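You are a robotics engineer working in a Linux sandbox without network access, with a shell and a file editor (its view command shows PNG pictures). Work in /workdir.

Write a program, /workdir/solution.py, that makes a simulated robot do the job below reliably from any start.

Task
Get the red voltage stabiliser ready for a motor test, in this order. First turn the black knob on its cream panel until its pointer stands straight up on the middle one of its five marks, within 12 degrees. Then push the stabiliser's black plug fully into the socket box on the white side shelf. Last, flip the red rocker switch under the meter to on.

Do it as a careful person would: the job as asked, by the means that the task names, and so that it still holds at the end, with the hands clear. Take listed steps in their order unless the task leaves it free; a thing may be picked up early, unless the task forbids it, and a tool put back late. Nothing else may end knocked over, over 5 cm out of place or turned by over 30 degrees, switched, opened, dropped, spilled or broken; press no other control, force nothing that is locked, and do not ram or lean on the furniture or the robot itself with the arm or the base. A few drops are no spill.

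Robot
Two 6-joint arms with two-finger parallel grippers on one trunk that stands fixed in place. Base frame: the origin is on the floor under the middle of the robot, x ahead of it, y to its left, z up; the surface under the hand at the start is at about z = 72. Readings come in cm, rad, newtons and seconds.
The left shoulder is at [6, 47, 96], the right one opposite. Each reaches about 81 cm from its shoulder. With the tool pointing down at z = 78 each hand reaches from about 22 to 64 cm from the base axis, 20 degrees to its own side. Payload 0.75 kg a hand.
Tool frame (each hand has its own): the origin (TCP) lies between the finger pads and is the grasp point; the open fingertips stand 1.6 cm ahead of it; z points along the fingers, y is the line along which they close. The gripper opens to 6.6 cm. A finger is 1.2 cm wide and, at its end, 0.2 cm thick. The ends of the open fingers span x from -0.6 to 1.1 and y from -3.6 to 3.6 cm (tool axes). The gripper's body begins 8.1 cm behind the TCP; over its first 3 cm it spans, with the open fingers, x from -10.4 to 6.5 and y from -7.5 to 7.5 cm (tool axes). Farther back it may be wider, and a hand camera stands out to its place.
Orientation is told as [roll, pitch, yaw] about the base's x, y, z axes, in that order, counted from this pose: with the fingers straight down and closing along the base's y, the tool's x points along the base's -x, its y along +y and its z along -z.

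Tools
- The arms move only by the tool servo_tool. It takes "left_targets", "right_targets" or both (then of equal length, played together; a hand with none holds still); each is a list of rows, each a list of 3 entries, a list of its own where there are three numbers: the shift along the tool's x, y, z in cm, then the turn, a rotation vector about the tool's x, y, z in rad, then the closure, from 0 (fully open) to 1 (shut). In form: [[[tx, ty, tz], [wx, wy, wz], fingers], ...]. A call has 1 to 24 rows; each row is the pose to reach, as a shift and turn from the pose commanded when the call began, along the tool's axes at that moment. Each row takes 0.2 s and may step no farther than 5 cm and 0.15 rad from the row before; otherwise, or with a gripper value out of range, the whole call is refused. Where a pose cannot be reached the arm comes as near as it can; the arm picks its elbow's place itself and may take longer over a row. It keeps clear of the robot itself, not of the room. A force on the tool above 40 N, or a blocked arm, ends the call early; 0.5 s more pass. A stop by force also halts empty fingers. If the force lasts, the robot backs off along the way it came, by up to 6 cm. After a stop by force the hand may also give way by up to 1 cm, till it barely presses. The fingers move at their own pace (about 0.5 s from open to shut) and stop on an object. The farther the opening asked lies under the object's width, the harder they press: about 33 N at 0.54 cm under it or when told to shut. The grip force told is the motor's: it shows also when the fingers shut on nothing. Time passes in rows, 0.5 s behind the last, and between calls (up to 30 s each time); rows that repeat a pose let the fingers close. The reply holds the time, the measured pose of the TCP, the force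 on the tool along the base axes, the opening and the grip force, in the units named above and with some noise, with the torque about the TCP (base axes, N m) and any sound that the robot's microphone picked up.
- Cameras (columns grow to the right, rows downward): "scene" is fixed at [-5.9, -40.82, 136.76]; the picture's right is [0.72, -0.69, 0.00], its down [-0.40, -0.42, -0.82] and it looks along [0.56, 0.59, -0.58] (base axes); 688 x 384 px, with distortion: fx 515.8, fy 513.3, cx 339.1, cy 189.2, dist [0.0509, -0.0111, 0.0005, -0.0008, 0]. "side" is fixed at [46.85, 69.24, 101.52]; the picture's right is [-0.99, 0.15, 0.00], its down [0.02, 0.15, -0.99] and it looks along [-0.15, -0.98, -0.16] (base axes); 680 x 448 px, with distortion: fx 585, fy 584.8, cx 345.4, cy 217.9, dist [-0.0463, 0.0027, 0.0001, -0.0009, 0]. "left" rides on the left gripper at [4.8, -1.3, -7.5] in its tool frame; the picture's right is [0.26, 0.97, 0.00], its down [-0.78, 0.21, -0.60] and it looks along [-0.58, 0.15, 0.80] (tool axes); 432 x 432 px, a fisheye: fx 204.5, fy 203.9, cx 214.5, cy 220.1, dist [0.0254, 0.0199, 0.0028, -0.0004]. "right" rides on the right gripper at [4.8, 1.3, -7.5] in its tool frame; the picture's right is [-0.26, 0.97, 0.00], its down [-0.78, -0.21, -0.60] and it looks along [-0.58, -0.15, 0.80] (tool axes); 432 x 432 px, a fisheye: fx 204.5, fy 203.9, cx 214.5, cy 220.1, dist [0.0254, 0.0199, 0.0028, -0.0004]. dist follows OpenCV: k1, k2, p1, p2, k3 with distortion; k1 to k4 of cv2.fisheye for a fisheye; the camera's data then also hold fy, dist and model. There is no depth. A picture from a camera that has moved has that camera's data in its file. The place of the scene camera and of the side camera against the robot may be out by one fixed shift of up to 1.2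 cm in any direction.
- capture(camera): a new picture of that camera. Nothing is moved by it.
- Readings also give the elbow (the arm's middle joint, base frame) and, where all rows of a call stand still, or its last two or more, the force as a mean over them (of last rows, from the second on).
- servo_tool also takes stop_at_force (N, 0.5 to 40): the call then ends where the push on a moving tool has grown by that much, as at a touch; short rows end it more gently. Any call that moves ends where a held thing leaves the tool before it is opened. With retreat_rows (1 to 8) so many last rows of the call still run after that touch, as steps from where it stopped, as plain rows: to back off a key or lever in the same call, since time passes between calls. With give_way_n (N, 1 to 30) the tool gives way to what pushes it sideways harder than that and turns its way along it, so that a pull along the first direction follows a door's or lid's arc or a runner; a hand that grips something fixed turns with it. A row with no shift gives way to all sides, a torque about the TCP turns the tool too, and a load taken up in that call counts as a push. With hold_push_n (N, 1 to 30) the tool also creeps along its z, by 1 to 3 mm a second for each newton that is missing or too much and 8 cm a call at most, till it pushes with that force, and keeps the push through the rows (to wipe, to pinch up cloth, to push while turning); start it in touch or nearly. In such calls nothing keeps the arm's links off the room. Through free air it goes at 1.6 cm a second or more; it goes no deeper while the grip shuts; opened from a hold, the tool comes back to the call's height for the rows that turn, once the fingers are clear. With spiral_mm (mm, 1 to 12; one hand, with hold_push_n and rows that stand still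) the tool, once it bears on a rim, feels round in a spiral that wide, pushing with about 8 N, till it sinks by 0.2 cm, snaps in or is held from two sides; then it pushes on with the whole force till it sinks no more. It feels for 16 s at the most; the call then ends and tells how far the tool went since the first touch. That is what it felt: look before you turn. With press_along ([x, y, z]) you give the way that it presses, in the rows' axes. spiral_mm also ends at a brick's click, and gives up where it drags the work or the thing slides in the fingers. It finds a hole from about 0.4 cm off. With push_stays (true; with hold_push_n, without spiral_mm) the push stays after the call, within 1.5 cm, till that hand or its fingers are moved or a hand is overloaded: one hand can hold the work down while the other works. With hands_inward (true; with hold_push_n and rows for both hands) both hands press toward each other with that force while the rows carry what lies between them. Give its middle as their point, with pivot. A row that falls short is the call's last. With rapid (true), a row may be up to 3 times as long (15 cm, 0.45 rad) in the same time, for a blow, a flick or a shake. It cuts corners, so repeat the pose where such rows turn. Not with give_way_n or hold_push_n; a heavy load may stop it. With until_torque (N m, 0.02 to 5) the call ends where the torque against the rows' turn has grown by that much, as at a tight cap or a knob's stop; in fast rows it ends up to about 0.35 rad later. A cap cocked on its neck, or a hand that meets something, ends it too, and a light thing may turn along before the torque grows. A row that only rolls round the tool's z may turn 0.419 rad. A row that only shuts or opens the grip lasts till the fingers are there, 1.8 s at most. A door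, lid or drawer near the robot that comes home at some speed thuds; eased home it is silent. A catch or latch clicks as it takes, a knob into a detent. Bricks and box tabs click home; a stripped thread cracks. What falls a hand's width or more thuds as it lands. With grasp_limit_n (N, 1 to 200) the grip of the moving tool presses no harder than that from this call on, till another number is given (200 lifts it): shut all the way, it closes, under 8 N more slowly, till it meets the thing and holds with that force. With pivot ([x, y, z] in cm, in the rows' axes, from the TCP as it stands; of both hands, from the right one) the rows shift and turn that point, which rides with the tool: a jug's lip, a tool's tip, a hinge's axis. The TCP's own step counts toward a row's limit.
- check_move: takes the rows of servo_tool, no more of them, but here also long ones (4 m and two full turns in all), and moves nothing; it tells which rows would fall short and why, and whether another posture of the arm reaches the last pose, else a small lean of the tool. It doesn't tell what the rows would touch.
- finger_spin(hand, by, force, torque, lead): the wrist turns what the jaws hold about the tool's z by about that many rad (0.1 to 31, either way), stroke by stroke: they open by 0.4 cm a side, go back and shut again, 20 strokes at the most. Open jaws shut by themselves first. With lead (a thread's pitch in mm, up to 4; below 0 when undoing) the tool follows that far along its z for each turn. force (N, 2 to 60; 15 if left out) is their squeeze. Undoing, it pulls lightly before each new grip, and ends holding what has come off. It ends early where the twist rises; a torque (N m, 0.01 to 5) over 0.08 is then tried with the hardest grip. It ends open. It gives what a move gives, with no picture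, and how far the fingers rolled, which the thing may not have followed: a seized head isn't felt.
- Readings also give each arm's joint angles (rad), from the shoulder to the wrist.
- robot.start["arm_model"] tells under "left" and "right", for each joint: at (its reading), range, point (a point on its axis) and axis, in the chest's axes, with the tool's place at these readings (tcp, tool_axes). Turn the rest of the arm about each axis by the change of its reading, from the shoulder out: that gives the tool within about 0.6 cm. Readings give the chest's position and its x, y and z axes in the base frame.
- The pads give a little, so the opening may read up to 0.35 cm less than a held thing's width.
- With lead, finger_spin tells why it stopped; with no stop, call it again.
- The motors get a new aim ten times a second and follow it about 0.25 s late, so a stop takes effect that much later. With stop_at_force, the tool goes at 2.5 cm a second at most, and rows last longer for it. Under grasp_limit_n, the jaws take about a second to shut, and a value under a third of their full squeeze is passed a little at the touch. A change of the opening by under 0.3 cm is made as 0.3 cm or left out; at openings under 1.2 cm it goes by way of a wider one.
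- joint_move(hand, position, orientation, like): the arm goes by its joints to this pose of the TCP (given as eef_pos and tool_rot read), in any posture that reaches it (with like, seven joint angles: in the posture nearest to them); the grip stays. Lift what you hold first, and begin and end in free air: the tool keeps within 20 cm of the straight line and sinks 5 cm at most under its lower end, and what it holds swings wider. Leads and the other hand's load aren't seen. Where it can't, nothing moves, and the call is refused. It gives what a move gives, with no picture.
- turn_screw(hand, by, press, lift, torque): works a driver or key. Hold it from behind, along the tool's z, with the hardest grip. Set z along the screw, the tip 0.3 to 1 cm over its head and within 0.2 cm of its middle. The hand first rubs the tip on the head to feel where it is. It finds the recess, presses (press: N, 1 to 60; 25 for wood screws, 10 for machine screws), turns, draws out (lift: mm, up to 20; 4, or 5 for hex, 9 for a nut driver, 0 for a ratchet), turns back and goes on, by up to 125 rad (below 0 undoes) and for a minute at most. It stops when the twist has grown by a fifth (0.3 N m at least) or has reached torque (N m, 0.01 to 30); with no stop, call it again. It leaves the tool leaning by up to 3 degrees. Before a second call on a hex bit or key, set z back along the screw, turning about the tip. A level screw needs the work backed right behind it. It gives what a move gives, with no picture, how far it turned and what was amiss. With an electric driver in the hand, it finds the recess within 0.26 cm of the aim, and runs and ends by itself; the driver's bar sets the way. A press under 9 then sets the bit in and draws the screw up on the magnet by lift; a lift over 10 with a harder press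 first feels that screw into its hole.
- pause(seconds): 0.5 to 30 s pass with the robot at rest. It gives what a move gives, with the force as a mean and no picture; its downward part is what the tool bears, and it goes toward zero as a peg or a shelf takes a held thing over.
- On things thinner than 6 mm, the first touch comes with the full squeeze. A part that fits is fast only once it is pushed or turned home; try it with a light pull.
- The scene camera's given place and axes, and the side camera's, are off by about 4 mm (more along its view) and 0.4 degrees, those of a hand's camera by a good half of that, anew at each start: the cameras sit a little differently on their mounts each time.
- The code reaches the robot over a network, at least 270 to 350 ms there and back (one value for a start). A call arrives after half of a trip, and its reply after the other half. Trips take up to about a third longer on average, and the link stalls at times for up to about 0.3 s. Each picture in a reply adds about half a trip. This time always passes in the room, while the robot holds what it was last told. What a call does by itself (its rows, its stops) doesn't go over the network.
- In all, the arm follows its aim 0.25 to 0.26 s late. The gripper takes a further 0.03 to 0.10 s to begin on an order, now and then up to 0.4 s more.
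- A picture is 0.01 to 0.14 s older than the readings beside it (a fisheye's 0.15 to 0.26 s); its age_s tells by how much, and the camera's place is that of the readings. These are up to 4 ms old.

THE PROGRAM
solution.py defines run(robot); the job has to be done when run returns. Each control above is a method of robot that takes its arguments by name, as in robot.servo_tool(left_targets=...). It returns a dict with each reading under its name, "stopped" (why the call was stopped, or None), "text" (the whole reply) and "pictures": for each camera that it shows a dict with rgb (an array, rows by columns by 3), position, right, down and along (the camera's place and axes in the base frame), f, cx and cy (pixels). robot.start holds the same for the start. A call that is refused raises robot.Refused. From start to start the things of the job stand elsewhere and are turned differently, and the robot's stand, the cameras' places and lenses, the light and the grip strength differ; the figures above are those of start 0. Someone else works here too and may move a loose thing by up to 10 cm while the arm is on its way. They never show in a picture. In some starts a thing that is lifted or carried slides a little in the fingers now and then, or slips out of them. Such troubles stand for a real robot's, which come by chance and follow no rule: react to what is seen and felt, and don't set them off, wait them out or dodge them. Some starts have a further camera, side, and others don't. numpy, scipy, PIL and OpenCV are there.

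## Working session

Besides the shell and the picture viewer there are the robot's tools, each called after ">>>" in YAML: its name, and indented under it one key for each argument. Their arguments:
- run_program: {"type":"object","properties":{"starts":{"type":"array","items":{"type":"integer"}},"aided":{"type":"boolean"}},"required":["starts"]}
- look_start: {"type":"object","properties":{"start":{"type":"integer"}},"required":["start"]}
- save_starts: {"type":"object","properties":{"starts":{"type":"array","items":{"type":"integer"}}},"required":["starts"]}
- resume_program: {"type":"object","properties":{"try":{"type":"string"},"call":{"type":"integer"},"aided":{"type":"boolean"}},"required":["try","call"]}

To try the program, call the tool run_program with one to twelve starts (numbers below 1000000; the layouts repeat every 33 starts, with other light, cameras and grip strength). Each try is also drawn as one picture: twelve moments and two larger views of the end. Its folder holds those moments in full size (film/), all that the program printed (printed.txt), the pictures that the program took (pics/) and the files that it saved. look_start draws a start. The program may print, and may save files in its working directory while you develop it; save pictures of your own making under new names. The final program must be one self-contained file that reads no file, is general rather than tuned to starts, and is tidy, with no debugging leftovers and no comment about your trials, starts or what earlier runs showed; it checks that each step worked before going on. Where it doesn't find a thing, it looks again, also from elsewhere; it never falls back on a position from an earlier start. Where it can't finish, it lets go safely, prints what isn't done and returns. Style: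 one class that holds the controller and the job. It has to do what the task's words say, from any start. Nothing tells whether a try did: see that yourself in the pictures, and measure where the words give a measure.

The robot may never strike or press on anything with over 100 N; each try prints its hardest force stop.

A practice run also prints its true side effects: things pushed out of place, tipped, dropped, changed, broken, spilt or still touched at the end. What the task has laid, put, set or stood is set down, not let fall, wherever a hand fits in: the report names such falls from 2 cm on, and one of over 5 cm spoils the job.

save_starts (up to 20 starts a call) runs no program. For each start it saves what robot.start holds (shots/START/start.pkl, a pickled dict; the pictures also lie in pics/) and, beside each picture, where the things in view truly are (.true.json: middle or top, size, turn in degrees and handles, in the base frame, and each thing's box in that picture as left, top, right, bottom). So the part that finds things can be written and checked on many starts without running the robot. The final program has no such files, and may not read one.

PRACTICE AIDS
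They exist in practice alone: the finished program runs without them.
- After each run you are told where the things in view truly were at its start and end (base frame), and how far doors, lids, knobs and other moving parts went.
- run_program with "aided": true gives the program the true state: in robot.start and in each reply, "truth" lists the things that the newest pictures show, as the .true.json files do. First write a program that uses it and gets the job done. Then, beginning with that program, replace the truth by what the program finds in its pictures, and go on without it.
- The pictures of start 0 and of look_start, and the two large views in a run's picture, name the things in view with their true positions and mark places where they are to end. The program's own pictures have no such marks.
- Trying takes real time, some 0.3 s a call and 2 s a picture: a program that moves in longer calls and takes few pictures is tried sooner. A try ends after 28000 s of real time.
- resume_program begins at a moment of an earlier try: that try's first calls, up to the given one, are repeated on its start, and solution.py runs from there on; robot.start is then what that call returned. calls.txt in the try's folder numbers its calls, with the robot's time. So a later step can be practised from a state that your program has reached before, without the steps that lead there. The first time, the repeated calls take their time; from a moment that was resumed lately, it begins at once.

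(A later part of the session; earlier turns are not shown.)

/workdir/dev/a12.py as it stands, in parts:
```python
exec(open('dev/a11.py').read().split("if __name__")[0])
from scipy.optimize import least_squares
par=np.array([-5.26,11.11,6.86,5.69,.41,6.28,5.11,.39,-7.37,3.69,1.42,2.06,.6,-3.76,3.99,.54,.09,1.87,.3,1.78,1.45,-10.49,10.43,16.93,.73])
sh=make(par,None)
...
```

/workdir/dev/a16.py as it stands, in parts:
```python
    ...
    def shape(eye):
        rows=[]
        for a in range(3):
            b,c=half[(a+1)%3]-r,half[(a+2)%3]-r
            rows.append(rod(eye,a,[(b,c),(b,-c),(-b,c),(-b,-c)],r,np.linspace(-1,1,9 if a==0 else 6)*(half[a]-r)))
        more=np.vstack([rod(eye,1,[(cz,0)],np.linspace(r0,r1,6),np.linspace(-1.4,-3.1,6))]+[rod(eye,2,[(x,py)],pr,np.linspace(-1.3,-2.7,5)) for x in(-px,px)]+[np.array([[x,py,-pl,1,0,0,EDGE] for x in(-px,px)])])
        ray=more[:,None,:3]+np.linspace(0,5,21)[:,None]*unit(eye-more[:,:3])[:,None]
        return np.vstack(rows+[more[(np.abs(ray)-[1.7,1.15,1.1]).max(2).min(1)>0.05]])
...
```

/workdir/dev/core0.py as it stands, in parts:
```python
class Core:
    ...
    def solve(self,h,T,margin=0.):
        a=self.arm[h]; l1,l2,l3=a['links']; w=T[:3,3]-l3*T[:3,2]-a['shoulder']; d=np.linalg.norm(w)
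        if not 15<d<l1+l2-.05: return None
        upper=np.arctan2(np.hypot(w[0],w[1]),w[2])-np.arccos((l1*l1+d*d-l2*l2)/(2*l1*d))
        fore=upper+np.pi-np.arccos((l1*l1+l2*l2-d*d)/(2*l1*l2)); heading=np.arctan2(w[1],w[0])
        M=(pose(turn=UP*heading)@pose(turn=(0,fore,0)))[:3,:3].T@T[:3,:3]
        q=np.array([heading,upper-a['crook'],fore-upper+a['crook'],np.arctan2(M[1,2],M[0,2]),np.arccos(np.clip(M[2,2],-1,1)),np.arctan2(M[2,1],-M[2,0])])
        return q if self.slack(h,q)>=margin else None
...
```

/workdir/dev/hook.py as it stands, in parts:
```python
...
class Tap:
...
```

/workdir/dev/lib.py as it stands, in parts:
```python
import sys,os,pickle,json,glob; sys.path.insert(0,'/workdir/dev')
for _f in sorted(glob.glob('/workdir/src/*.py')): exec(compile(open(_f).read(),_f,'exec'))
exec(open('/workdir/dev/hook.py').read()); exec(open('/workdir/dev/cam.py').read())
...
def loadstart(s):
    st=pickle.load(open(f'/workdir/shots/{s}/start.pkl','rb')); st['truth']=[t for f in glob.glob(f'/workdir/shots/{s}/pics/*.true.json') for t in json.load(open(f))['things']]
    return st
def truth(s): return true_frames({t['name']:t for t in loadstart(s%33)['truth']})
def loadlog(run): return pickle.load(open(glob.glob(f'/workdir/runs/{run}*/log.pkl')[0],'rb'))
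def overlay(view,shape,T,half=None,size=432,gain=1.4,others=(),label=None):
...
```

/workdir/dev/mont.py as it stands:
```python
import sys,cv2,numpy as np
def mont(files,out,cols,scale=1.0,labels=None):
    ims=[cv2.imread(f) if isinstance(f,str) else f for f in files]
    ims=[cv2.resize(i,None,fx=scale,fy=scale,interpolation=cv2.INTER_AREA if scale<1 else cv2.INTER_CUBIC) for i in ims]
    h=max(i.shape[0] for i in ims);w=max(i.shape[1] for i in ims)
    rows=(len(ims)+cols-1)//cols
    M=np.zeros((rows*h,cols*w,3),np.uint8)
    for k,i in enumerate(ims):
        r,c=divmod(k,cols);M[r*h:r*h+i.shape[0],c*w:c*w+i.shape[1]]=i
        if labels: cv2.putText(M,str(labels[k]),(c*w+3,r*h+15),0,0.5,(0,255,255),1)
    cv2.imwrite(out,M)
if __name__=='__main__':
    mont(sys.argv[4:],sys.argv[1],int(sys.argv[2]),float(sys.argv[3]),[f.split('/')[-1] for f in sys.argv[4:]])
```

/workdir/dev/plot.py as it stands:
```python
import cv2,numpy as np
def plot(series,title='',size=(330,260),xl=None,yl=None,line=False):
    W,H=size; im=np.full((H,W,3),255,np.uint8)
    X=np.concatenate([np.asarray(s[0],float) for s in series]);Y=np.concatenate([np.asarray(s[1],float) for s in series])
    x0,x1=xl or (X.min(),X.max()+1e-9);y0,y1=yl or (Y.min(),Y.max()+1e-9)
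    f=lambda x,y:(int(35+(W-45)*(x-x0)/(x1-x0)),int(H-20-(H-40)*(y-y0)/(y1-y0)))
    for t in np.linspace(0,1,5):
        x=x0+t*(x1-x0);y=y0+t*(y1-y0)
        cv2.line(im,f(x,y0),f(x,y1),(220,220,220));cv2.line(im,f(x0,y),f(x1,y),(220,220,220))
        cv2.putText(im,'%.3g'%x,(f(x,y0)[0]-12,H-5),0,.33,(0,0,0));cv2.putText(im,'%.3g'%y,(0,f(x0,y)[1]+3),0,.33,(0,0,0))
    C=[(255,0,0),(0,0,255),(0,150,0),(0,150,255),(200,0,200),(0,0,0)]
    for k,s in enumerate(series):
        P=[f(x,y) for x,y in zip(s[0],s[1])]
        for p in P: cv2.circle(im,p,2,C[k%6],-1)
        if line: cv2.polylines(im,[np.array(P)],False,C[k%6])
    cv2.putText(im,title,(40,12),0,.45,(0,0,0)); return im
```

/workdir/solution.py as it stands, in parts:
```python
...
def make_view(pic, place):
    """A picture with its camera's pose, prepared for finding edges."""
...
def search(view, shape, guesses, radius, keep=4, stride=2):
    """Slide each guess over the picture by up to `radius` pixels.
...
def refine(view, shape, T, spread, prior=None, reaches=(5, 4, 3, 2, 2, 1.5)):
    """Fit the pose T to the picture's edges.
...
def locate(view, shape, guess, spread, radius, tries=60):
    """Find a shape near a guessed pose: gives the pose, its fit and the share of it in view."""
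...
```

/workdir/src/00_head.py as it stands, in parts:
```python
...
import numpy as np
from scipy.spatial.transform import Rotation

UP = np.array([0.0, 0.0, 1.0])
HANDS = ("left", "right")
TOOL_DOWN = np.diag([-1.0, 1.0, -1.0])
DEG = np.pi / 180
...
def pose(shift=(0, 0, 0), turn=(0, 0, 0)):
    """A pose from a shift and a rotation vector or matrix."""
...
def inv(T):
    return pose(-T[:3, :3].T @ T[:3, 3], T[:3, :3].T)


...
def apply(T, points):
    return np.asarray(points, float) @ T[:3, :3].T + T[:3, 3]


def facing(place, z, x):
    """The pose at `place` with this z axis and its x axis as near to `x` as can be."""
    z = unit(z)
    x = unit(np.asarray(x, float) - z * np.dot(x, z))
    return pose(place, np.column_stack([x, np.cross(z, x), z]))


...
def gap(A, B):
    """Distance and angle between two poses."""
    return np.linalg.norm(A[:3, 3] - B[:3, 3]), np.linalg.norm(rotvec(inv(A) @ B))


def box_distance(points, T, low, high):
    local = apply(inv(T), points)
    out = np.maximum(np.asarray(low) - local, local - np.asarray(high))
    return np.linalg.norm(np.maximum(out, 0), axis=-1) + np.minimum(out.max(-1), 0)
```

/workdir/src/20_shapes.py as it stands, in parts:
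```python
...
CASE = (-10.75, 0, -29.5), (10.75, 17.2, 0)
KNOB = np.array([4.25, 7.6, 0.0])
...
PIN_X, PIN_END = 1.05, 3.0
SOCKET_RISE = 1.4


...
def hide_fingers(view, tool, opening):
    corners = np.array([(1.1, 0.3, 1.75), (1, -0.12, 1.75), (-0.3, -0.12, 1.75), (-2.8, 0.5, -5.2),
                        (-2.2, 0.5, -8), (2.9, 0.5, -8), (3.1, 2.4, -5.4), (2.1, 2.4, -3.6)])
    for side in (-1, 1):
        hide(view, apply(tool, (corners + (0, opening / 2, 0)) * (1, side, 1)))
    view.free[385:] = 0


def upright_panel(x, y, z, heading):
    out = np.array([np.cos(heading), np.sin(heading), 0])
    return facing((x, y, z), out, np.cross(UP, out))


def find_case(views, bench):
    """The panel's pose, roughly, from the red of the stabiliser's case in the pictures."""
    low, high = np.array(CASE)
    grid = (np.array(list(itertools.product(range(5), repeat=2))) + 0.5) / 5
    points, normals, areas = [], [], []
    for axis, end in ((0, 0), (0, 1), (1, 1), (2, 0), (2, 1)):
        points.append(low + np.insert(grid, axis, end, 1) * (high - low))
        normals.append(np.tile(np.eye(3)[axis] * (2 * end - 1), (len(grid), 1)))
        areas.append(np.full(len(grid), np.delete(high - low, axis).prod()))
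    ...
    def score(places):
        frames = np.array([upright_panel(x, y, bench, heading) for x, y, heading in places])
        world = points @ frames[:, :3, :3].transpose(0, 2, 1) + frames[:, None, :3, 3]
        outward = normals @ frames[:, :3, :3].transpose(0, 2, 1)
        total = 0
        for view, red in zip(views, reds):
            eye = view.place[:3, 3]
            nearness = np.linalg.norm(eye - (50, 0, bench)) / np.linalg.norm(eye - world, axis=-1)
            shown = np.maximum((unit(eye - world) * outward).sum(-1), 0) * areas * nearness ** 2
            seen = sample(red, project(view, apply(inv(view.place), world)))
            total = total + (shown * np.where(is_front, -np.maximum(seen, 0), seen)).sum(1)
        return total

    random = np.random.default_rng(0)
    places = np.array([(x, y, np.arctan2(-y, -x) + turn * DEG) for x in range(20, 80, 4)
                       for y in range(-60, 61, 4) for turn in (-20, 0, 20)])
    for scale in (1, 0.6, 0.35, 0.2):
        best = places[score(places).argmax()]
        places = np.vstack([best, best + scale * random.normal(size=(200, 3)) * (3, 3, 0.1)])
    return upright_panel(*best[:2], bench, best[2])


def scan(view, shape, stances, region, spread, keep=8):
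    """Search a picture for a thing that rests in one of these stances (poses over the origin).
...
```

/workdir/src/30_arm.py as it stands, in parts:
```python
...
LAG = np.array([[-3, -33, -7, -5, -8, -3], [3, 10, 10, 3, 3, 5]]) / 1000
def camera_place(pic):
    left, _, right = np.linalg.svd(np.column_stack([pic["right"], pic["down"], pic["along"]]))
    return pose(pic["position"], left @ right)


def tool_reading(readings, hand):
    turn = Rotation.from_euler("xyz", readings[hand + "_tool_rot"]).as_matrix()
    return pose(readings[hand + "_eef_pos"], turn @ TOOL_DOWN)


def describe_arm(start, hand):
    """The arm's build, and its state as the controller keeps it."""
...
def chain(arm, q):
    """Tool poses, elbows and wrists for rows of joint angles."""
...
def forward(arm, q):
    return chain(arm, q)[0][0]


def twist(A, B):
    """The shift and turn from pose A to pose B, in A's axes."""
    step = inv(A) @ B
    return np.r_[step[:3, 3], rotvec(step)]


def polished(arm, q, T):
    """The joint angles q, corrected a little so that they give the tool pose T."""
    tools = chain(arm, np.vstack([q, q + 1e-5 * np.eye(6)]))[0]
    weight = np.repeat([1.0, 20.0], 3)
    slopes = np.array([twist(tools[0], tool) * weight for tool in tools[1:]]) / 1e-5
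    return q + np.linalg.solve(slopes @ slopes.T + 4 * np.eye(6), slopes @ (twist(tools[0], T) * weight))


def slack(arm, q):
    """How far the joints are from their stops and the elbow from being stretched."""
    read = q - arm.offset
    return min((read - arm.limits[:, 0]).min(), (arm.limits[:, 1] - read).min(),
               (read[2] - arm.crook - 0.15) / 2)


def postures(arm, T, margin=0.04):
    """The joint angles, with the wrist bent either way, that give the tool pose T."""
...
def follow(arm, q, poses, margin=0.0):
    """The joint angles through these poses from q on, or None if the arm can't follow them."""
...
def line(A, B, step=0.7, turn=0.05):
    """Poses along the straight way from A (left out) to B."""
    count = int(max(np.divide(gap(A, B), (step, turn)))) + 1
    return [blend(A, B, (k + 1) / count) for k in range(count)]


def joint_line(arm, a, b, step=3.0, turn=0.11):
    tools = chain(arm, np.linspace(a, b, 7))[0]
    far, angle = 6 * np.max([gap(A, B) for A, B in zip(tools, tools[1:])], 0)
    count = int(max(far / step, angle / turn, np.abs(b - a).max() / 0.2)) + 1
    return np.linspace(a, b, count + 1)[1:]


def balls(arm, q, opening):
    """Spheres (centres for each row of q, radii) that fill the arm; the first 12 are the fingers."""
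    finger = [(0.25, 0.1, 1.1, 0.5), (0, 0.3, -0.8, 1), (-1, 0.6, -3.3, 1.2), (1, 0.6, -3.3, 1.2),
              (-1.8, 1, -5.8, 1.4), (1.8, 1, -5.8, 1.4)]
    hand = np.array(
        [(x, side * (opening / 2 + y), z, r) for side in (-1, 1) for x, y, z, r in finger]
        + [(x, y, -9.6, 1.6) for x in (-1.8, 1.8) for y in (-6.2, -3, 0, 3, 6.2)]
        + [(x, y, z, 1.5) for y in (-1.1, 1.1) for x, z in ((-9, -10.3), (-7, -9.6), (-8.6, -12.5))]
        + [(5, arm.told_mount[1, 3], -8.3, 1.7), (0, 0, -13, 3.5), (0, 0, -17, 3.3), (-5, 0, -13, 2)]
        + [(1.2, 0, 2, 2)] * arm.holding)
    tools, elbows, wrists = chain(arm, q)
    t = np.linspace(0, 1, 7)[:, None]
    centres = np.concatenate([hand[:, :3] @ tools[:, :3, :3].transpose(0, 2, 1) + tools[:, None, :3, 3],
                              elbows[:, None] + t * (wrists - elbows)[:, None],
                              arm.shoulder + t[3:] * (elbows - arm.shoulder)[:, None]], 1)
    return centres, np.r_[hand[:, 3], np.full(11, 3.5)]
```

```bash
cd /workdir
cat > src/40_control.py <<'EOF'


def aimed(target, heading, pitch, distance):
    """A tool pose that points at a target from this far, with the camera on its lower side."""
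    level = np.array([np.cos(heading), np.sin(heading), 0])
    z = level * np.cos(pitch) - UP * np.sin(pitch)
    return facing(target - distance * z, z, -level - UP)


def backed(T, distance):
    return T @ pose((0, 0, -distance))


def lifted(T, height):
    return pose(UP * height) @ T


def bearing(v):
    return np.arctan2(v[1], v[0])


class Job:
    """Controls the two arms and does the job with them.

    Joint angles and tool poses in here are the true ones: the readings plus the joint offsets
    that the hand cameras have shown. A step that can't be finished raises RuntimeError.
    """

    def __init__(self, robot):
        self.robot, self.now = robot, robot.start
        self.left, self.right = self.arms = [describe_arm(robot.start, hand) for hand in HANDS]
        self.panel = self.socket = self.plug = None
        self.sightings = []

    # ------------------------------------------------------------------------ moving

    def joints(self, arm, reading=None):
        reading = tool_reading(self.now, arm.hand) if reading is None else reading
        return polished(arm, np.delete(self.now[arm.hand + "_joint angles"], 2) * arm.sign, reading) + arm.offset

    def tool(self, arm):
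        return forward(arm, self.joints(arm))

    def opening(self, arm):
        return self.now[arm.hand + "_opening"]

    def send(self, arm, poses, **options):
        """Command these poses, one a row; tells whether all of them were played."""
        steps = []
        for A, B in zip([arm.aim] + poses, poses):
            steps += line(A, B, 4.8, 0.145)
        for first in range(0, len(steps), 24):
            part = steps[first:first + 24]
            rows = [twist(arm.aim, T).reshape(2, 3).tolist() + [arm.closure] for T in part]
            self.now = self.robot.servo_tool(**{arm.hand + "_targets": rows}, **options)
            arm.aim = part[-1]
            if self.now["stopped"]:
                arm.aim = tool_reading(self.now, arm.hand)
                return False
        return True

    def drive(self, arm, path, free=True, **options):
        """Play a path of joint angles, with each joint led by the lag that its friction causes.

        In free air, what is left of the way at the end corrects the lags.
        """
        turned, way, commands = self.joints(arm), np.zeros(6), []
        for q in path:
            way = np.where(np.abs(q - turned) > 0.0015, np.sign(q - turned), way)
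            turned = np.where((q - turned) * way > 0, q, turned)
            commands.append(q - arm.offset + arm.lag.mean(0) + way * (arm.lag[1] - arm.lag[0]) / 2)
        played = self.send(arm, list(chain(arm, commands + commands[-1:] * 2)[0]), **options)
        if played and free:
            short = (path[-1] - self.joints(arm)) * (0.6, 0.7, 0.6, 0.15, 0.25, 0.15)
            arm.lag = np.clip(arm.lag + short * [way < 0, way > 0], LAG - 0.02, LAG + 0.02)
        return played

    def glide(self, arm, *goals, **options):
        """Move the tool along straight lines."""
        poses = [T for A, B in zip((self.tool(arm),) + goals, goals) for T in line(A, B)]
        path = follow(arm, self.joints(arm), poses)
        if path is None:
            raise RuntimeError(f"the {arm.hand} arm can't follow a straight line")
        return self.drive(arm, path, **options)

    def settle(self, arm, goal, within=0.2, point=(0, 0, 0), tries=5):
        """Go straight to a pose and correct with the big joints until a point of the tool is there."""
        self.glide(arm, goal)
        for _ in range(tries):
            q = self.joints(arm)
            places = chain(arm, np.vstack([q, q + 1e-4 * np.eye(6)[:3]]))[0] @ np.r_[point, 1]
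            miss = apply(goal, point) - places[0, :3]
            if np.linalg.norm(miss) < within:
                return True
            q[:3] += np.linalg.solve((places[1:, :3] - places[0, :3]).T / 1e-4, miss)
            self.drive(arm, [q])
        return np.linalg.norm(apply(goal, point) - apply(self.tool(arm), point)) < within

    def set_fingers(self, arm, closure):
        arm.closure = closure
        self.send(arm, [arm.aim] * 4)

    def clearance(self, arm, path, reaching=False, floor=LOOSE_HEIGHT):
        """The free room round the arm at each posture.

        With `reaching`, the fingers and what they hold don't count. Up to `floor` over the bench
        there may be loose things.
        """
        centres, radii = balls(arm, path, 6.6 * (1 - arm.closure) if not arm.holding else 3.4)
        boxes = [(np.eye(4), (-20, -58, 78), (17.6, 58, 84))]
        if self.panel is not None:
            boxes += [(self.panel, *CASE), (self.panel, KNOB - (1.9, 1.9, 0), KNOB + (1.9, 1.9, 2.4))]
        if self.socket is not None:
            boxes += [(self.socket, (-4.7, -4.7, -9), (4.7, 4.7, 0)), (self.socket, *PIPE)]
        room = np.min([box_distance(centres, *box) for box in boxes], 0)
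        other = self.right if arm is self.left else self.left
        others, other_radii = balls(other, self.joints(other), 6.6)
        apart = np.linalg.norm(centres[:, :, None] - others[0], axis=-1) - other_radii - 2
        room = np.min([room, apart.min(-1), centres[..., 2] - BENCH - floor], 0) - radii
        return room[:, 13 * reaching:].min(1)

    def route(self, arm, goal, want):
        """A path of joint angles to `goal` that keeps `want` clear, or nearly what its ends have."""
        start = self.joints(arm)
        ends, rooms = chain(arm, [start, goal])[0], self.clearance(arm, [start, goal])

        def through(*stops):
            stops = [q for q in stops if q is not None]
            path = np.vstack([joint_line(arm, a, b) for a, b in zip(stops, stops[1:])])
            away = np.linalg.norm(chain(arm, path)[0][:, None, :3, 3] - ends[:, :3, 3], axis=-1)
            need = np.minimum((rooms - 0.3 + 0.15 * away).min(1), want)
            return path if (self.clearance(arm, path) >= need).all() else None

        def raised_from(q, back, up):
            path = follow(arm, q, line(forward(arm, q), lifted(backed(forward(arm, q), back), up), 2), 0.03)
            return None if path is None or back + up == 0 else path[-1]

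        lifts = [(0, 0), (5, 0), (3, 5), (0, 10), (6, 12)]
        for first, last in sorted(itertools.product(lifts, lifts), key=np.sum):
            path = through(start, raised_from(start, *first), raised_from(goal, *last), goal)
            if path is not None:
                return path
        random = np.random.default_rng(0)
        for spread in np.linspace(0.1, 0.6, 150):
            via = (start + goal) / 2 + spread * random.normal(size=6)
            if slack(arm, via) > 0.05:
                path = through(start, raised_from(start, 4, 2), via, raised_from(goal, 4, 2), goal)
                if path is not None:
                    return path
        return None

    def margin(self, arm):
        """The room to keep: more while the arm's offsets aren't known."""
        return 2.5 if any(view.arm is arm for view, _, _ in self.sightings) else 4.5

    def travel(self, arm, goal):
        """Go to a posture through free air; tells whether there was a way."""
        for _ in range(3):
            path = self.route(arm, goal, self.margin(arm))
            if path is None:
                return False
            if not self.drive(arm, path):
                raise RuntimeError(f"the {arm.hand} arm met something on its way")
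            if np.abs(self.joints(arm) - goal).max() < 0.3:
                return True
        return False

    def visit(self, arm, poses, room=None):
        """Go to the first of these tool poses that is in reach and has room."""
        room = self.margin(arm) - 1 if room is None else room
        for T in poses:
            options = [q for q in postures(arm, T) if abs(q[3]) < 2.2]
            for q in sorted(options, key=lambda q: np.abs(q - self.joints(arm)).sum()):
                if self.clearance(arm, q)[0] >= room and self.travel(arm, q):
                    return True
        return False

    def park(self, arm):
        """Draw the arm back, out of the other one's way."""
        inward = -np.sign(arm.shoulder[1])
        spots = [(arm.shoulder + (reach * np.cos(turn), inward * reach * np.sin(turn), 8), inward * turn)
                 for turn in (0.4, 0.7, 1.0) for reach in (23, 19)]
        if not self.visit(arm, [aimed(place, heading, 75 * DEG, 0) for place, heading in spots], 5):
            raise RuntimeError(f"the {arm.hand} arm has no way back")

    def plan(self, arm, poses, floor=LOOSE_HEIGHT):
        """The best way to lead the tool through these poses: its merit and its first posture."""
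        best = -np.inf, None
        steps = [T for A, B in zip(poses, poses[1:]) for T in line(A, B, 2, 0.15)]
        for q in postures(arm, poses[0]):
            path = follow(arm, q, steps, 0.05)
            if path is None:
                continue
            path = np.vstack([q, path])
            room = self.clearance(arm, path, True, floor).min()
            if room > 0.4:
                straight_wrist = max(0.3 - np.abs(path[:, 4]).min(), 0)
                stretched = max(0.2 - min(slack(arm, p) for p in path), 0)
                merit = min(room, 2) - 8 * straight_wrist - 8 * stretched - 0.4 * np.abs(path[:, 3]).max()
                best = max(best, (merit, q), key=lambda option: option[0])
        return best
EOF
cat > src/50_look.py <<'EOF'

    # ------------------------------------------------------------------------ looking

    def hand_view(self, arm, pic):
        q = self.joints(arm, camera_place(pic) @ inv(arm.told_mount))
        view = make_view(pic, forward(arm, q) @ arm.mount)
        view.arm, view.read = arm, q - arm.offset
        hide_fingers(view, forward(arm, q), self.opening(arm))
        return view

    def look(self, arm):
        return self.hand_view(arm, self.robot.capture(camera=arm.hand)["pictures"][arm.hand])

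    def room_views(self, fresh=True):
        """What the fixed cameras show."""
        pics = {name: pic for name, pic in self.robot.start["pictures"].items() if name not in HANDS}
        if fresh:
            pics = {name: self.robot.capture(camera=name)["pictures"][name] for name in pics}
        return [make_view(pic, camera_place(pic)) for pic in pics.values()]

    def fit(self, view, shape, guess, spread, radius):
        """Find a shape near a guess: gives its pose and how well it fits."""
        T, fit, shown = locate(view, shape, guess, spread, radius)
        return T, fit * min(shown + 0.5, 1)

    def fit_mount(self, arm):
        """Find out from the open fingers in its picture where the camera sits on the hand."""
        view = make_view(self.robot.start["pictures"][arm.hand], arm.told_mount)
        shifts = itertools.product(np.linspace(-0.6, 0.6, 5), np.linspace(-0.6, 0.6, 5), (-0.4, 0, 0.4))
        fits = [refine(view, finger_shape, T, [0.25] * 3 + [0.005] * 3, np.eye(4))
                for _, T, _ in search(view, finger_shape, [pose(shift) for shift in shifts], 1, 3, 1)]
        T, fit, _ = max(fits, key=lambda found: found[1])
        arm.mount = inv(T) @ arm.told_mount if fit > 0.55 else arm.told_mount

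    def calibrate(self):
        """Fit both arms' joint offsets, and the level panel and socket, to all sightings."""
        def placed(T, change):
            return pose(T[:3, 3] + change[:3], pose(turn=UP * change[3])[:3, :3] @ T[:3, :3])

        def misses(x):
            things = {"panel": placed(self.panel, x[12:16]), "socket": placed(self.socket, x[16:])}
            rows = [x[:12] / 0.03, x[12:] / np.tile((5, 5, 5, 0.3), 2),
                    [(things["panel"][2, 3] - BENCH) / 0.3, (things["socket"][2, 3] - SOCKET_TOP) / 0.4]]
            for view, name, seen in self.sightings:
                offset = x[:6] if view.arm is self.left else x[6:12]
                T = forward(view.arm, view.read + offset) @ view.arm.mount @ seen
                middle = pose((0, 8 * (name == "panel"), 0))
                spread = np.repeat([0.06 + 0.006 * np.linalg.norm(seen[:3, 3]), 0.012], 3)
                miss = twist(things[name] @ middle, T @ middle) / spread
                rows.append(miss / (1 + (miss / 3) ** 2) ** 0.25)
            return np.concatenate(rows)

        x = least_squares(misses, np.r_[self.left.offset, self.right.offset, np.zeros(8)]).x
        self.left.offset, self.right.offset = x[:6], x[6:12]
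        self.panel, self.socket = placed(self.panel, x[12:16]), placed(self.socket, x[16:])

    def note(self, view, name, T):
        """Take a sighting into the calibration; gives the thing's pose as this view now has it."""
        seen = inv(view.place) @ T
        self.sightings.append((view, name, seen))
        self.calibrate()
        view.place = forward(view.arm, view.read + view.arm.offset) @ view.arm.mount
        return view.place @ seen

    def see_panel(self, arm):
        """Look at the panel from where the hand is: gives the view and the panel's pose, or None."""
        view = self.look(arm)
        if not any(name == "panel" for _, name, _ in self.sightings):
            spread, radius = (4, 2, 4, 0.08, 0.25, 0.08), 90
        elif self.margin(arm) > 3:
            spread, radius = (2, 2, 2, 0.08, 0.08, 0.08), 60
        else:
            spread, radius = (0.8, 0.8, 0.8, 0.04, 0.04, 0.04), 30
        T, fit = self.fit(view, panel_shape, self.panel, spread, radius)
        return view, self.note(view, "panel", T) if fit > 0.58 else None

    def study_panel(self, arm):
        """Look at the panel from afar and then from nearer, from other sides if it isn't found."""
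        for distance, pitches in ((17, (50, 40, 60)), (9, (40, 50, 30))):
            for turns in ((0, 15, -15, 30, -30), (25, 45, 60), (-25, -45, -60)):
                target, heading = apply(self.panel, (0, 8, 0)), bearing(-self.panel[:3, 2])
                spots = [aimed(target, heading + turn * DEG, pitch * DEG, distance + more)
                         for more in (0, 4) for turn in turns for pitch in pitches]
                if self.visit(arm, spots) and self.see_panel(arm)[1] is not None:
                    break
            else:
                raise RuntimeError("the stabiliser's panel wasn't found")

    def set_socket(self, T):
        """Keep the socket level, with its x axis pointing away from the stabiliser."""
        away = np.sign(T[:3, 0] @ (T[:3, 3] - self.panel[:3, 3]))
        self.socket = facing(T[:3, 3], UP, away * T[:3, 0])

    def socket_candidates(self, views):
        def near(point):
            return np.linalg.norm(point - self.panel[:3, 3]) < 55 and 18 < point[0] < 80

        stances = [pose(UP * SOCKET_TOP, UP * turn * DEG) for turn in range(0, 180, 10)]
        return agreed([scan(view, socket_shape, stances, near, [1.5] * 3 + [0.05] * 3) for view in views], 0.35)

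    def see_socket(self, arm, view=None):
        view = view or self.look(arm)
        known = any(name == "socket" for _, name, _ in self.sightings)
        spread, radius = ([0.7] * 3 + [0.04] * 3, 25) if known else ([2] * 3 + [0.08, 0.08, 0.15], 60)
        T, fit = self.fit(view, socket_shape, self.socket, spread, radius)
        return self.note(view, "socket", T) if fit > 0.5 else None

    def survey(self):
        """Find the stabiliser and the socket roughly, before anything moves."""
        for arm in self.arms:
            self.fit_mount(arm)
        views = self.room_views(False) + [self.hand_view(arm, self.robot.start["pictures"][arm.hand])
                                          for arm in self.arms]
        self.panel = find_case(views)
        self.set_socket(self.socket_candidates(views)[0])
EOF
cat > src/60_knob.py <<'EOF'

    # ------------------------------------------------------------------------ the knob

    def knob_plan(self, arm, panel, turn):
        """The best way to turn the knob clockwise: merit, first posture, first grip, last grip."""
        options = []
        for pitch, middle in itertools.product((35, 28, 42), range(-60, 61, 20)):
            grips = [knob_grip(panel, pitch * DEG, middle * DEG + part * turn) for part in (0.5, 0.25, 0, -0.25, -0.5)]
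            merit, q = self.plan(arm, [backed(grips[0], 4)] + grips + [backed(grips[-1], 4)])
            options.append((merit - 0.01 * abs(middle) - 0.03 * abs(pitch - 35), q, pitch * DEG, middle * DEG))
        return max(options, key=lambda option: option[0])

    def turn_knob(self, arm, turn):
        _, q, pitch, middle = self.knob_plan(arm, self.panel, turn)
        if q is None or not self.travel(arm, q):
            raise RuntimeError("the knob is out of reach")
        panel = self.see_panel(arm)[1]
        panel = self.panel if panel is None else panel
        grips = [knob_grip(panel, pitch, middle + part * turn) for part in np.linspace(0.5, -0.5, 9)]
        self.glide(arm, backed(grips[0], 1.5))
        self.settle(arm, grips[0])
        self.set_fingers(arm, 1)
        if 2.5 < self.opening(arm) < 4.2:
            self.glide(arm, *grips[1:], free=False)
        self.set_fingers(arm, 0)
        self.glide(arm, backed(self.tool(arm), 4))

    def set_knob(self):
        for arm in self.arms:
            self.park(arm)
        arm = max(self.arms, key=lambda arm: self.knob_plan(arm, self.panel, 80 * DEG)[0])
        self.study_panel(arm)
        self.turn_knob(arm, 80 * DEG)
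        self.visit(arm, [aimed(apply(self.panel, KNOB), bearing(-self.panel[:3, 2]) + turn * DEG, pitch * DEG, 6)
                         for turn in (0, 10, -10, 20, -20) for pitch in (35, 42, 50)])
        self.see_panel(arm)
        self.park(arm)
EOF
python - <<'EOF'
import re
s=open('/workdir/src/20_shapes.py').read()
s=s.replace("SOCKET_RISE = 1.4\n","PIPE = (7.1, -0.8, -9), (9.1, 1.4, 150)\nBENCH, SOCKET_TOP, LOOSE_HEIGHT = 72.0, 73.4, 4.3\n")
s=s.replace("def find_case(views, bench):","def find_case(views):").replace("upright_panel(x, y, bench, heading)","upright_panel(x, y, heading)").replace("(50, 0, bench)","(50, 0, BENCH)").replace("upright_panel(*best[:2], bench, best[2])","upright_panel(*best)")
s=s.replace("def upright_panel(x, y, z, heading):","def upright_panel(x, y, heading):").replace("facing((x, y, z), out,","facing((x, y, BENCH), out,")
s+='''

def agreed(findings, chance):
    """Rank the poses found in several pictures by how far their fits, together, beat chance."""
    ranked = []
    for fit, T in sorted(itertools.chain(*findings), key=lambda item: -item[0]):
        support = [max([other - chance for other, U in found if gap(T, U)[0] < 3.5] + [0]) for found in findings]
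        ranked.append((sum(support) + 0.5 * fit, T))
    poses = []
    for _, T in sorted(ranked, key=lambda item: -item[0]):
        if all(gap(T, U)[0] > 3.5 for U in poses):
            poses.append(T)
    return poses


def knob_grip(panel, pitch, roll):
    """The tool's pose on the knob: pitched down, then rolled anticlockwise about the knob's axis."""
    lean = facing((0, 0, 1.3), (0, -np.sin(pitch), -np.cos(pitch)), (0, -1, 0))
    return panel @ pose(KNOB, UP * roll) @ lean @ pose((-0.33, 0, -1))
'''
open('/workdir/src/20_shapes.py','w').write(s)
s=open('/workdir/src/30_arm.py').read()
s=s.replace("""        [(x, side * (opening / 2 + y), z, r) for side in (-1, 1) for x, y, z, r in finger]
""","""        [(x, side * (opening / 2 + y), z, r) for side in (-1, 1) for x, y, z, r in finger]
        + [(1.2, 0, 2, 2) if arm.holding else (0, 0, -9, 1)]
""").replace("""(-5, 0, -13, 2)]
        + [(1.2, 0, 2, 2)] * arm.holding)""","""(-5, 0, -13, 2)])""").replace("that fill the arm; the first 12 are the fingers.","that fill the arm; 13 for fingers and load first.")
open('/workdir/src/30_arm.py','w').write(s)
s=open('/workdir/src/00_head.py').read()
s=s.replace("from scipy.spatial","from scipy.optimize import least_squares\nfrom scipy.spatial")
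open('/workdir/src/00_head.py','w').write(s)
s=open('/workdir/dev/lib.py').read()
s=s.replace("for _f in sorted(glob.glob('/workdir/src/*.py')): exec(compile(open(_f).read(),_f,'exec'))","exec(compile(''.join(open(_f).read() for _f in sorted(glob.glob('/workdir/src/*.py'))),'SRC','exec'))")
open('/workdir/dev/lib.py','w').write(s)
EOF
cat >> dev/hook.py <<'EOF'
def watch(job, tap):
    fit0 = job.fit
    def fit(view, shape, guess, spread, radius):
        T, q = fit0(view, shape, guess, spread, radius)
        k = max(i for i, l in enumerate(tap.log) if l.get('call') in ('capture', 'start'))
        d = twist(guess, T)
        tap.log.append(dict(fit=shape.__name__, pic=k, hand=getattr(getattr(view, 'arm', None), 'hand', None), place=view.place.copy(), guess=guess, spread=spread, radius=radius, T=T, q=q, free=np.packbits(view.free > 0)))
        print('   fit#%d %s q=%.2f moved %s %s' % (len(tap.log) - 1, shape.__name__[:-6], q, d[:3], (d[3:] / DEG).round(1)))
        return T, q
    job.fit = fit
    def traced(name):
        f = getattr(job, name)
        def g(*a, **k):
            print('>', name, *[x.hand if hasattr(x, 'hand') else round(x, 2) for x in a if hasattr(x, 'hand') or isinstance(x, float)], 'call', len([l for l in tap.log if 'call' in l]) - 1)
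            return f(*a, **k)
        setattr(job, name, g)
    for name in TRACE:
        if hasattr(job, name): traced(name)
TRACE = 'study_panel turn_knob find_plug pick_plug stage_plug insert_plug press_plug switch_on press_rocker'.split()
def finish(job, tap):
    tap.log.append(dict(end=1, offset=[a.offset for a in job.arms], mount=[a.mount for a in job.arms], panel=job.panel, socket=job.socket))
    print('offsets', *[(a.offset / DEG).round(1) for a in job.arms])
    pickle.dump(tap.log, open('log.pkl', 'wb'))
EOF
cat >> dev/lib.py <<'EOF'
def logview(L,i):
    l=L[i]; pic=L[l['pic']]['rep']['pictures'][l['hand']]; v=make_view(pic,l['place']); v.free=np.unpackbits(l['free']).reshape(v.free.shape).astype(np.float32); return v
def showfits(run,ids=None,size=300,cols=5,gain=1.4,out='dev/m.png',half=None):
    L=loadlog(run); ids=ids or [i for i,l in enumerate(L) if 'fit' in l]
    mont([overlay(logview(L,i),globals()[L[i]['fit']],L[i]['T'],size=size,gain=gain,half=half,label='%d q%.2f'%(i,L[i]['q'])) for i in ids],out,cols)
EOF
cat > dev/e5.py <<'EOF'
def run(robot):
    tap=Tap(robot); j=Job(tap); watch(j,tap)
    try:
        j.survey(); print(j.panel[:3,3],j.socket[:3,3])
        j.set_knob()
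    finally: finish(j,tap)
EOF
cat > dev/build.sh <<'EOF'
#!/bin/bash
cd /workdir; if [ -n "$1" ]; then cat src/*.py dev/hook.py dev/$1.py > solution.py; else cat src/*.py > solution.py; fi; python -c "import solution"; rm -rf __pycache__
EOF
chmod +x dev/build.sh; dev/build.sh e5
cat > dev/b3.py <<'EOF'
exec(open('dev/lib.py').read())
import time
for s in range(int(sys.argv[1]),33,2):
    st=loadstart(s); P,S,_=truth(s); t=time.time()
    j=Job(SimpleNamespace(start=st)); j.survey(); out='%2d panel %.1f %2.0f socket %.1f %2.0f'%(s,gap(j.panel,P)[0],gap(j.panel,P)[1]/DEG,gap(j.socket,S)[0],gap(j.socket,S)[1]/DEG); t1=time.time()-t
    j.now=dict(st)
    for a in j.arms:
        inward=-np.sign(a.shoulder[1]); T=aimed(a.shoulder+(23*np.cos(.4),inward*23*np.sin(.4),8),inward*.4,75*DEG,0); q=postures(a,T)[0]
        j.now[a.hand+'_joint angles']=np.insert(q*a.sign,2,0); j.now[a.hand+'_eef_pos']=T[:3,3]; j.now[a.hand+'_tool_rot']=Rotation.from_matrix(T[:3,:3]@TOOL_DOWN).as_euler('xyz')
    j.panel=P; j.socket=S
    for a in j.arms:
        m,q,p,mid=j.knob_plan(a,P,80*DEG); out+=' | %s %.1f p%.0f m%.0f'%(a.hand,m,p/DEG,mid/DEG)
    print(out,'t %.1f %.1f'%(t1,time.time()-t-t1),flush=True)
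EOF
export OMP_NUM_THREADS=1 OPENBLAS_NUM_THREADS=1; (python dev/b3.py 0 > /tmp/o0 & python dev/b3.py 1 > /tmp/o1; wait); cat /tmp/o0 /tmp/o1 | sort -n
```

```text
 0 panel 3.0  2 socket 1.6  1 | left -inf p35 m-60 | right -1.6 p28 m0 t 4.5 0.3
 1 panel 1.6  3 socket 1.0  1 | left -inf p35 m-60 | right -inf p35 m-60 t 4.0 0.2
 2 panel 2.3  3 socket 1.0  1 | left -inf p35 m-60 | right 0.1 p35 m0 t 4.2 0.2
 3 panel 4.7  3 socket 0.5  1 | left -inf p35 m-60 | right -inf p35 m-60 t 4.3 0.2
 4 panel 3.0  2 socket 1.4  1 | left -inf p35 m-60 | right -1.6 p28 m0 t 4.4 0.3
 5 panel 4.5  3 socket 1.1  1 | left -inf p35 m-60 | right -inf p35 m-60 t 4.5 0.2
 6 panel 2.1  1 socket 1.1  0 | left -inf p35 m-60 | right -inf p35 m-60 t 4.3 0.3
 7 panel 1.1  6 socket 1.2  0 | left -inf p35 m-60 | right -inf p35 m-60 t 4.4 0.2
 8 panel 2.6  0 socket 0.9  0 | left -inf p35 m-60 | right -inf p35 m-60 t 4.4 0.3
 9 panel 1.5  6 socket 0.4  1 | left -inf p35 m-60 | right -1.6 p28 m0 t 4.0 0.2
10 panel 2.6  2 socket 0.9  0 | left -inf p35 m-60 | right -inf p35 m-60 t 4.1 0.2
11 panel 5.1  9 socket 1.7  1 | left -inf p35 m-60 | right -inf p35 m-60 t 4.5 0.3
12 panel 1.8  5 socket 1.1  1 | left -inf p35 m-60 | right -inf p35 m-60 t 3.7 0.2
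13 panel 1.8  3 socket 0.8  1 | left -inf p35 m-60 | right -inf p35 m-60 t 4.5 0.3
14 panel 2.3  3 socket 1.1  1 | left -inf p35 m-60 | right -0.7 p35 m0 t 4.0 0.2
15 panel 1.7  1 socket 1.0  1 | left -inf p35 m-60 | right -inf p35 m-60 t 4.0 0.3
16 panel 1.9  0 socket 1.1  0 | left -inf p35 m-60 | right -inf p35 m-60 t 3.8 0.2
17 panel 2.5  1 socket 1.4  0 | left 0.9 p42 m0 | right -inf p35 m-60 t 4.1 0.3
18 panel 3.2  0 socket 0.6  0 | left -inf p35 m-60 | right -inf p35 m-60 t 4.2 0.2
19 panel 2.9  1 socket 1.2  0 | left -inf p35 m-60 | right 0.1 p35 m0 t 4.2 0.3
20 panel 2.5  4 socket 0.7  1 | left -inf p35 m-60 | right -inf p35 m-60 t 4.2 0.2
21 panel 3.5  2 socket 0.6  1 | left -inf p35 m-60 | right -1.6 p28 m0 t 4.6 0.3
22 panel 2.4  2 socket 0.8  1 | left -inf p35 m-60 | right -inf p35 m-60 t 4.3 0.2
23 panel 5.2  9 socket 1.4  1 | left -inf p35 m-60 | right -inf p35 m-60 t 4.4 0.3
24 panel 2.4  2 socket 2.0  4 | left -inf p35 m-60 | right -1.6 p28 m0 t 4.1 0.3
25 panel 4.9  2 socket 1.9  3 | left -inf p35 m-60 | right 0.2 p42 m0 t 4.7 0.4
26 panel 2.7  4 socket 0.3  0 | left -inf p35 m-60 | right -inf p35 m-60 t 4.7 0.3
27 panel 1.6  3 socket 1.1  1 | left -inf p35 m-60 | right 0.2 p42 m0 t 4.8 0.3
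28 panel 3.6  4 socket 0.7  0 | left -inf p35 m-60 | right -inf p35 m-60 t 3.2 0.3
29 panel 4.9  0 socket 0.6  1 | left -inf p35 m-60 | right -inf p35 m-60 t 3.2 0.3
30 panel 1.9  3 socket 0.9  1 | left -inf p35 m-60 | right -inf p35 m-60 t 3.7 0.2
31 panel 3.3  5 socket 0.3  1 | left -inf p35 m-60 | right -inf p35 m-60 t 4.0 0.2
32 panel 2.5  0 socket 0.6  1 | left -inf p35 m-60 | right -inf p35 m-60 t 3.8 0.2
```

```bash
cd /workdir && cat >> dev/lib.py <<'EOF'
def setq(j,a,q):
    T=forward(a,q); j.now[a.hand+'_joint angles']=np.insert(q*a.sign,2,0); j.now[a.hand+'_eef_pos']=T[:3,3]; j.now[a.hand+'_tool_rot']=Rotation.from_matrix(T[:3,:3]@TOOL_DOWN).as_euler('xyz')
def mock(s):
    st=loadstart(s); j=Job(SimpleNamespace(start=st)); j.now=dict(st); j.panel,j.socket,j.plug=truth(s)
    for a in j.arms:
        a.mount=a.told_mount; inward=-np.sign(a.shoulder[1]); setq(j,a,postures(a,aimed(a.shoulder+(23*np.cos(.4),inward*23*np.sin(.4),8),inward*.4,75*DEG,0))[0])
    return j
EOF
python - <<'EOF'
exec(open('dev/lib.py').read())
j=mock(1)
for a in j.arms:
  for p in (20,35):
    for r in range(-80,81,20):
        for q in postures(a,knob_grip(j.panel,p*DEG,r*DEG),-1):
            if abs(q[3])<2: 
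                C,R=balls(a,q,6.6); print(a.hand,p,r,q,'slack %.2f'%slack(a,q),'room %.1f'%j.clearance(a,q,True)[0],'floor %.1f'%((C[0,:,2]-R)[13:].min()-72),'case %.1f'%(box_distance(C[0],j.panel,*CASE)-R)[13:].min(),(box_distance(C[0],j.panel,*CASE)-R)[13:].argmin()+13)
EOF
```

```text
left 20 -80 [-1.32  1.46  0.54  1.79  1.   -0.64] slack -0.24 room -4.0 floor 0.3 case 8.0 27
left 20 -80 [-1.32  1.46  0.54 -1.35 -1.    2.5 ] slack -0.24 room -4.0 floor 0.3 case 8.0 27
left 20 -60 [-1.31  1.34  0.71  1.73  0.91 -0.97] slack -0.12 room -2.5 floor 1.8 case 7.5 27
left 20 -60 [-1.31  1.34  0.71 -1.41 -0.91  2.17] slack -0.12 room -2.5 floor 1.8 case 7.5 27
left 20 -40 [-1.28  1.24  0.86  1.72  0.79 -1.32] slack -0.01 room -0.6 floor 3.7 case 7.3 27
left 20 -40 [-1.28  1.24  0.86 -1.42 -0.79  1.82] slack -0.01 room -0.6 floor 3.7 case 7.3 27
left 20 -20 [-1.25  1.15  0.99  1.78  0.65 -1.72] slack 0.07 room 0.0 floor 4.3 case 7.3 24
left 20 -20 [-1.25  1.15  0.99 -1.36 -0.65  1.42] slack 0.07 room 0.0 floor 4.3 case 7.3 24
left 20 0 [-1.21  1.09  1.1   1.98  0.52 -2.22] slack 0.13 room 0.4 floor 4.7 case 7.3 24
left 20 0 [-1.21  1.09  1.1  -1.16 -0.52  0.92] slack 0.13 room 0.4 floor 4.7 case 7.3 27
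left 20 20 [-1.16  1.07  1.18 -0.81 -0.45  0.27] slack 0.16 room 0.9 floor 5.2 case 7.3 27
left 20 40 [-1.12  1.07  1.23 -0.41 -0.49 -0.41] slack 0.15 room -0.6 floor 3.7 case 7.2 26
left 20 60 [-1.09  1.1   1.24 -0.16 -0.6  -0.96] slack 0.12 room -2.5 floor 1.8 case 7.2 23
left 20 80 [-1.08  1.16  1.22 -0.05 -0.75 -1.37] slack 0.06 room -4.0 floor 0.3 case 7.2 23
left 35 -20 [-1.25  1.19  0.74  1.11  0.73 -1.06] slack 0.03 room 2.6 floor 6.9 case 4.4 24
left 35 0 [-1.18  1.07  0.96  1.1   0.44 -1.35] slack 0.15 room 3.1 floor 7.4 case 4.8 24
left 35 20 [-1.11  1.02  1.1   1.38  0.16 -1.89] slack 0.21 room 3.5 floor 7.8 case 4.4 27
left 35 20 [-1.11  1.02  1.1  -1.77 -0.16  1.25] slack 0.21 room 3.5 floor 7.8 case 4.4 27
left 35 40 [-1.05  1.02  1.18  0.35 -0.19 -1.11] slack 0.20 room 1.4 floor 5.7 case 3.7 26
left 35 60 [-1.    1.07  1.21  0.54 -0.46 -1.55] slack 0.15 room -1.2 floor 3.1 case 3.7 23
left 35 80 [-0.97  1.16  1.17  0.51 -0.72 -1.79] slack 0.06 room -3.6 floor 0.7 case 3.7 23
right 20 -80 [ 1.21  0.97  1.74 -1.55  1.51 -2.17] slack 0.25 room -4.0 floor 0.3 case 8.0 27
right 20 -80 [ 1.21  0.97  1.74  1.59 -1.51  0.97] slack 0.25 room -4.0 floor 0.3 case 8.0 27
right 20 -60 [ 1.2   0.91  1.74 -1.47  1.43 -2.57] slack 0.31 room -2.5 floor 1.8 case 7.5 27
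right 20 -60 [ 1.2   0.91  1.74  1.67 -1.43  0.57] slack 0.31 room -2.5 floor 1.8 case 7.5 27
right 20 -40 [ 1.19  0.88  1.69 -1.35  1.39 -2.99] slack 0.06 room -0.6 floor 3.7 case 7.3 27
right 20 -40 [ 1.19  0.88  1.69  1.79 -1.39  0.15] slack 0.34 room -0.6 floor 3.7 case 7.3 27
right 20 -20 [ 1.17  0.89  1.6  -1.23  1.42  2.86] slack 0.20 room 0.9 floor 5.2 case 7.3 24
right 20 -20 [ 1.17  0.89  1.6   1.91 -1.42 -0.28] slack 0.34 room 0.9 floor 5.2 case 7.3 24
right 20 0 [ 1.16  0.93  1.48 -1.13  1.5   2.44] slack 0.30 room 0.4 floor 4.7 case 7.3 24
right 20 20 [ 1.14  1.    1.33 -1.07  1.61  2.04] slack 0.22 room 0.1 floor 4.4 case 7.3 27
right 20 40 [ 1.13  1.09  1.17 -1.05  1.75  1.65] slack 0.13 room -0.6 floor 3.7 case 7.2 26
right 20 60 [ 1.12  1.2   1.02 -1.08  1.89  1.27] slack 0.03 room -2.5 floor 1.8 case 7.2 23
right 20 80 [ 1.12  1.3   0.9  -1.15  2.    0.9 ] slack -0.08 room -4.0 floor 0.3 case 7.2 23
right 20 80 [ 1.12  1.3   0.9   1.99 -2.   -2.24] slack -0.17 room -4.0 floor 0.3 case 7.2 23
right 35 -80 [ 1.18  0.88  1.97 -1.83  1.39 -1.99] slack 0.34 room -3.6 floor 0.7 case 6.3 27
right 35 -80 [ 1.18  0.88  1.97  1.32 -1.39  1.15] slack 0.34 room -3.6 floor 0.7 case 6.3 27
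right 35 -60 [ 1.17  0.77  1.97 -1.68  1.21 -2.43] slack 0.45 room -1.2 floor 3.1 case 5.2 27
right 35 -60 [ 1.17  0.77  1.97  1.46 -1.21  0.71] slack 0.45 room -1.2 floor 3.1 case 5.2 27
right 35 -40 [ 1.15  0.71  1.89 -1.44  1.11 -2.94] slack 0.11 room 1.4 floor 5.7 case 4.3 27
right 35 -40 [ 1.15  0.71  1.89  1.7  -1.11  0.2 ] slack 0.51 room 1.4 floor 5.7 case 4.3 27
right 35 -20 [ 1.13  0.72  1.75 -1.18  1.15  2.81] slack 0.25 room 3.4 floor 7.7 case 4.4 24
right 35 -20 [ 1.13  0.72  1.75  1.96 -1.15 -0.34] slack 0.50 room 3.4 floor 7.7 case 4.4 24
right 35 0 [ 1.1   0.79  1.55 -0.97  1.3   2.33] slack 0.43 room 3.1 floor 7.4 case 4.8 24
right 35 20 [ 1.09  0.92  1.31 -0.86  1.53  1.93] slack 0.30 room 2.6 floor 6.9 case 4.4 27
right 35 40 [ 1.07  1.08  1.04 -0.84  1.79  1.56] slack 0.14 room 1.4 floor 5.7 case 3.7 26
right 35 60 [ 1.06  1.29  0.73 -0.92  2.04  1.16] slack -0.06 room -1.2 floor 3.1 case 3.7 23
```

```bash
cd /workdir && python - <<'EOF'
s=open('src/60_knob.py').read()
a=s.index("    def set_knob")
s=s[:a]+'''    def set_knob(self):
        for arm in self.arms:
            self.park(arm)
        arm = max(self.arms, key=lambda arm: self.knob_plan(arm, self.panel, 40 * DEG)[0])
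        self.study_panel(arm)
        for _ in range(2):
            self.turn_knob(arm, 40 * DEG)
            self.see_panel(arm)
        self.visit(arm, [aimed(apply(self.panel, KNOB), bearing(-self.panel[:3, 2]) + turn * DEG, pitch * DEG, 6)
                         for turn in (0, 10, -10, 20, -20) for pitch in (35, 42, 50)])
        self.see_panel(arm)
        self.park(arm)
'''
s=s.replace("range(-60, 61, 20)","range(-30, 31, 10)")
open('src/60_knob.py','w').write(s)
EOF
python - <<'EOF'
exec(open('dev/lib.py').read())
for s in (0,1,2,3,6,14,17,25):
    j=mock(s); out=str(s)
    for a in j.arms:
        m,q,p,mid=j.knob_plan(a,j.panel,42*DEG); out+=' | %s %.1f p%.0f m%.0f %s'%(a.hand,m,p/DEG,mid/DEG,q)
    print(out)
EOF
dev/build.sh e5
```

```text
0 | left -inf p35 m-30 None | right 1.5 p35 m0 [ 1.05  0.88  1.3  -0.88  1.55  1.86]
1 | left -0.4 p28 m10 [-1.12  0.89  1.43 -0.41 -0.36 -0.27] | right 1.5 p35 m0 [ 1.14  0.93  1.2  -0.83  1.64  1.87]
2 | left -inf p35 m-30 None | right 1.3 p35 m0 [ 0.99  0.87  1.33  1.86 -0.93 -1.6 ]
3 | left -inf p35 m-30 None | right 1.3 p35 m0 [ 1.03  1.05  0.94 -0.9   1.65  1.7 ]
6 | left 0.2 p28 m10 [-1.02  0.85  1.51 -0.13 -0.38 -0.49] | right 1.0 p35 m-10 [ 1.12  1.    1.04  2.27 -1.59 -1.21]
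14 | left -2.2 p28 m20 [-1.18  0.94  1.37 -0.37 -0.39 -0.49] | right 1.5 p35 m10 [ 1.17  0.88  1.36 -0.78  1.68  1.82]
17 | left 1.2 p35 m-10 [-1.2   0.52  2.05  1.54  0.86 -2.66] | right -1.9 p42 m-30 [ 1.29  1.03  0.88  2.23 -0.98 -1.43]
25 | left -inf p35 m-30 None | right 1.4 p35 m10 [ 1.07  0.83  1.45 -0.84  1.59  1.81]
```

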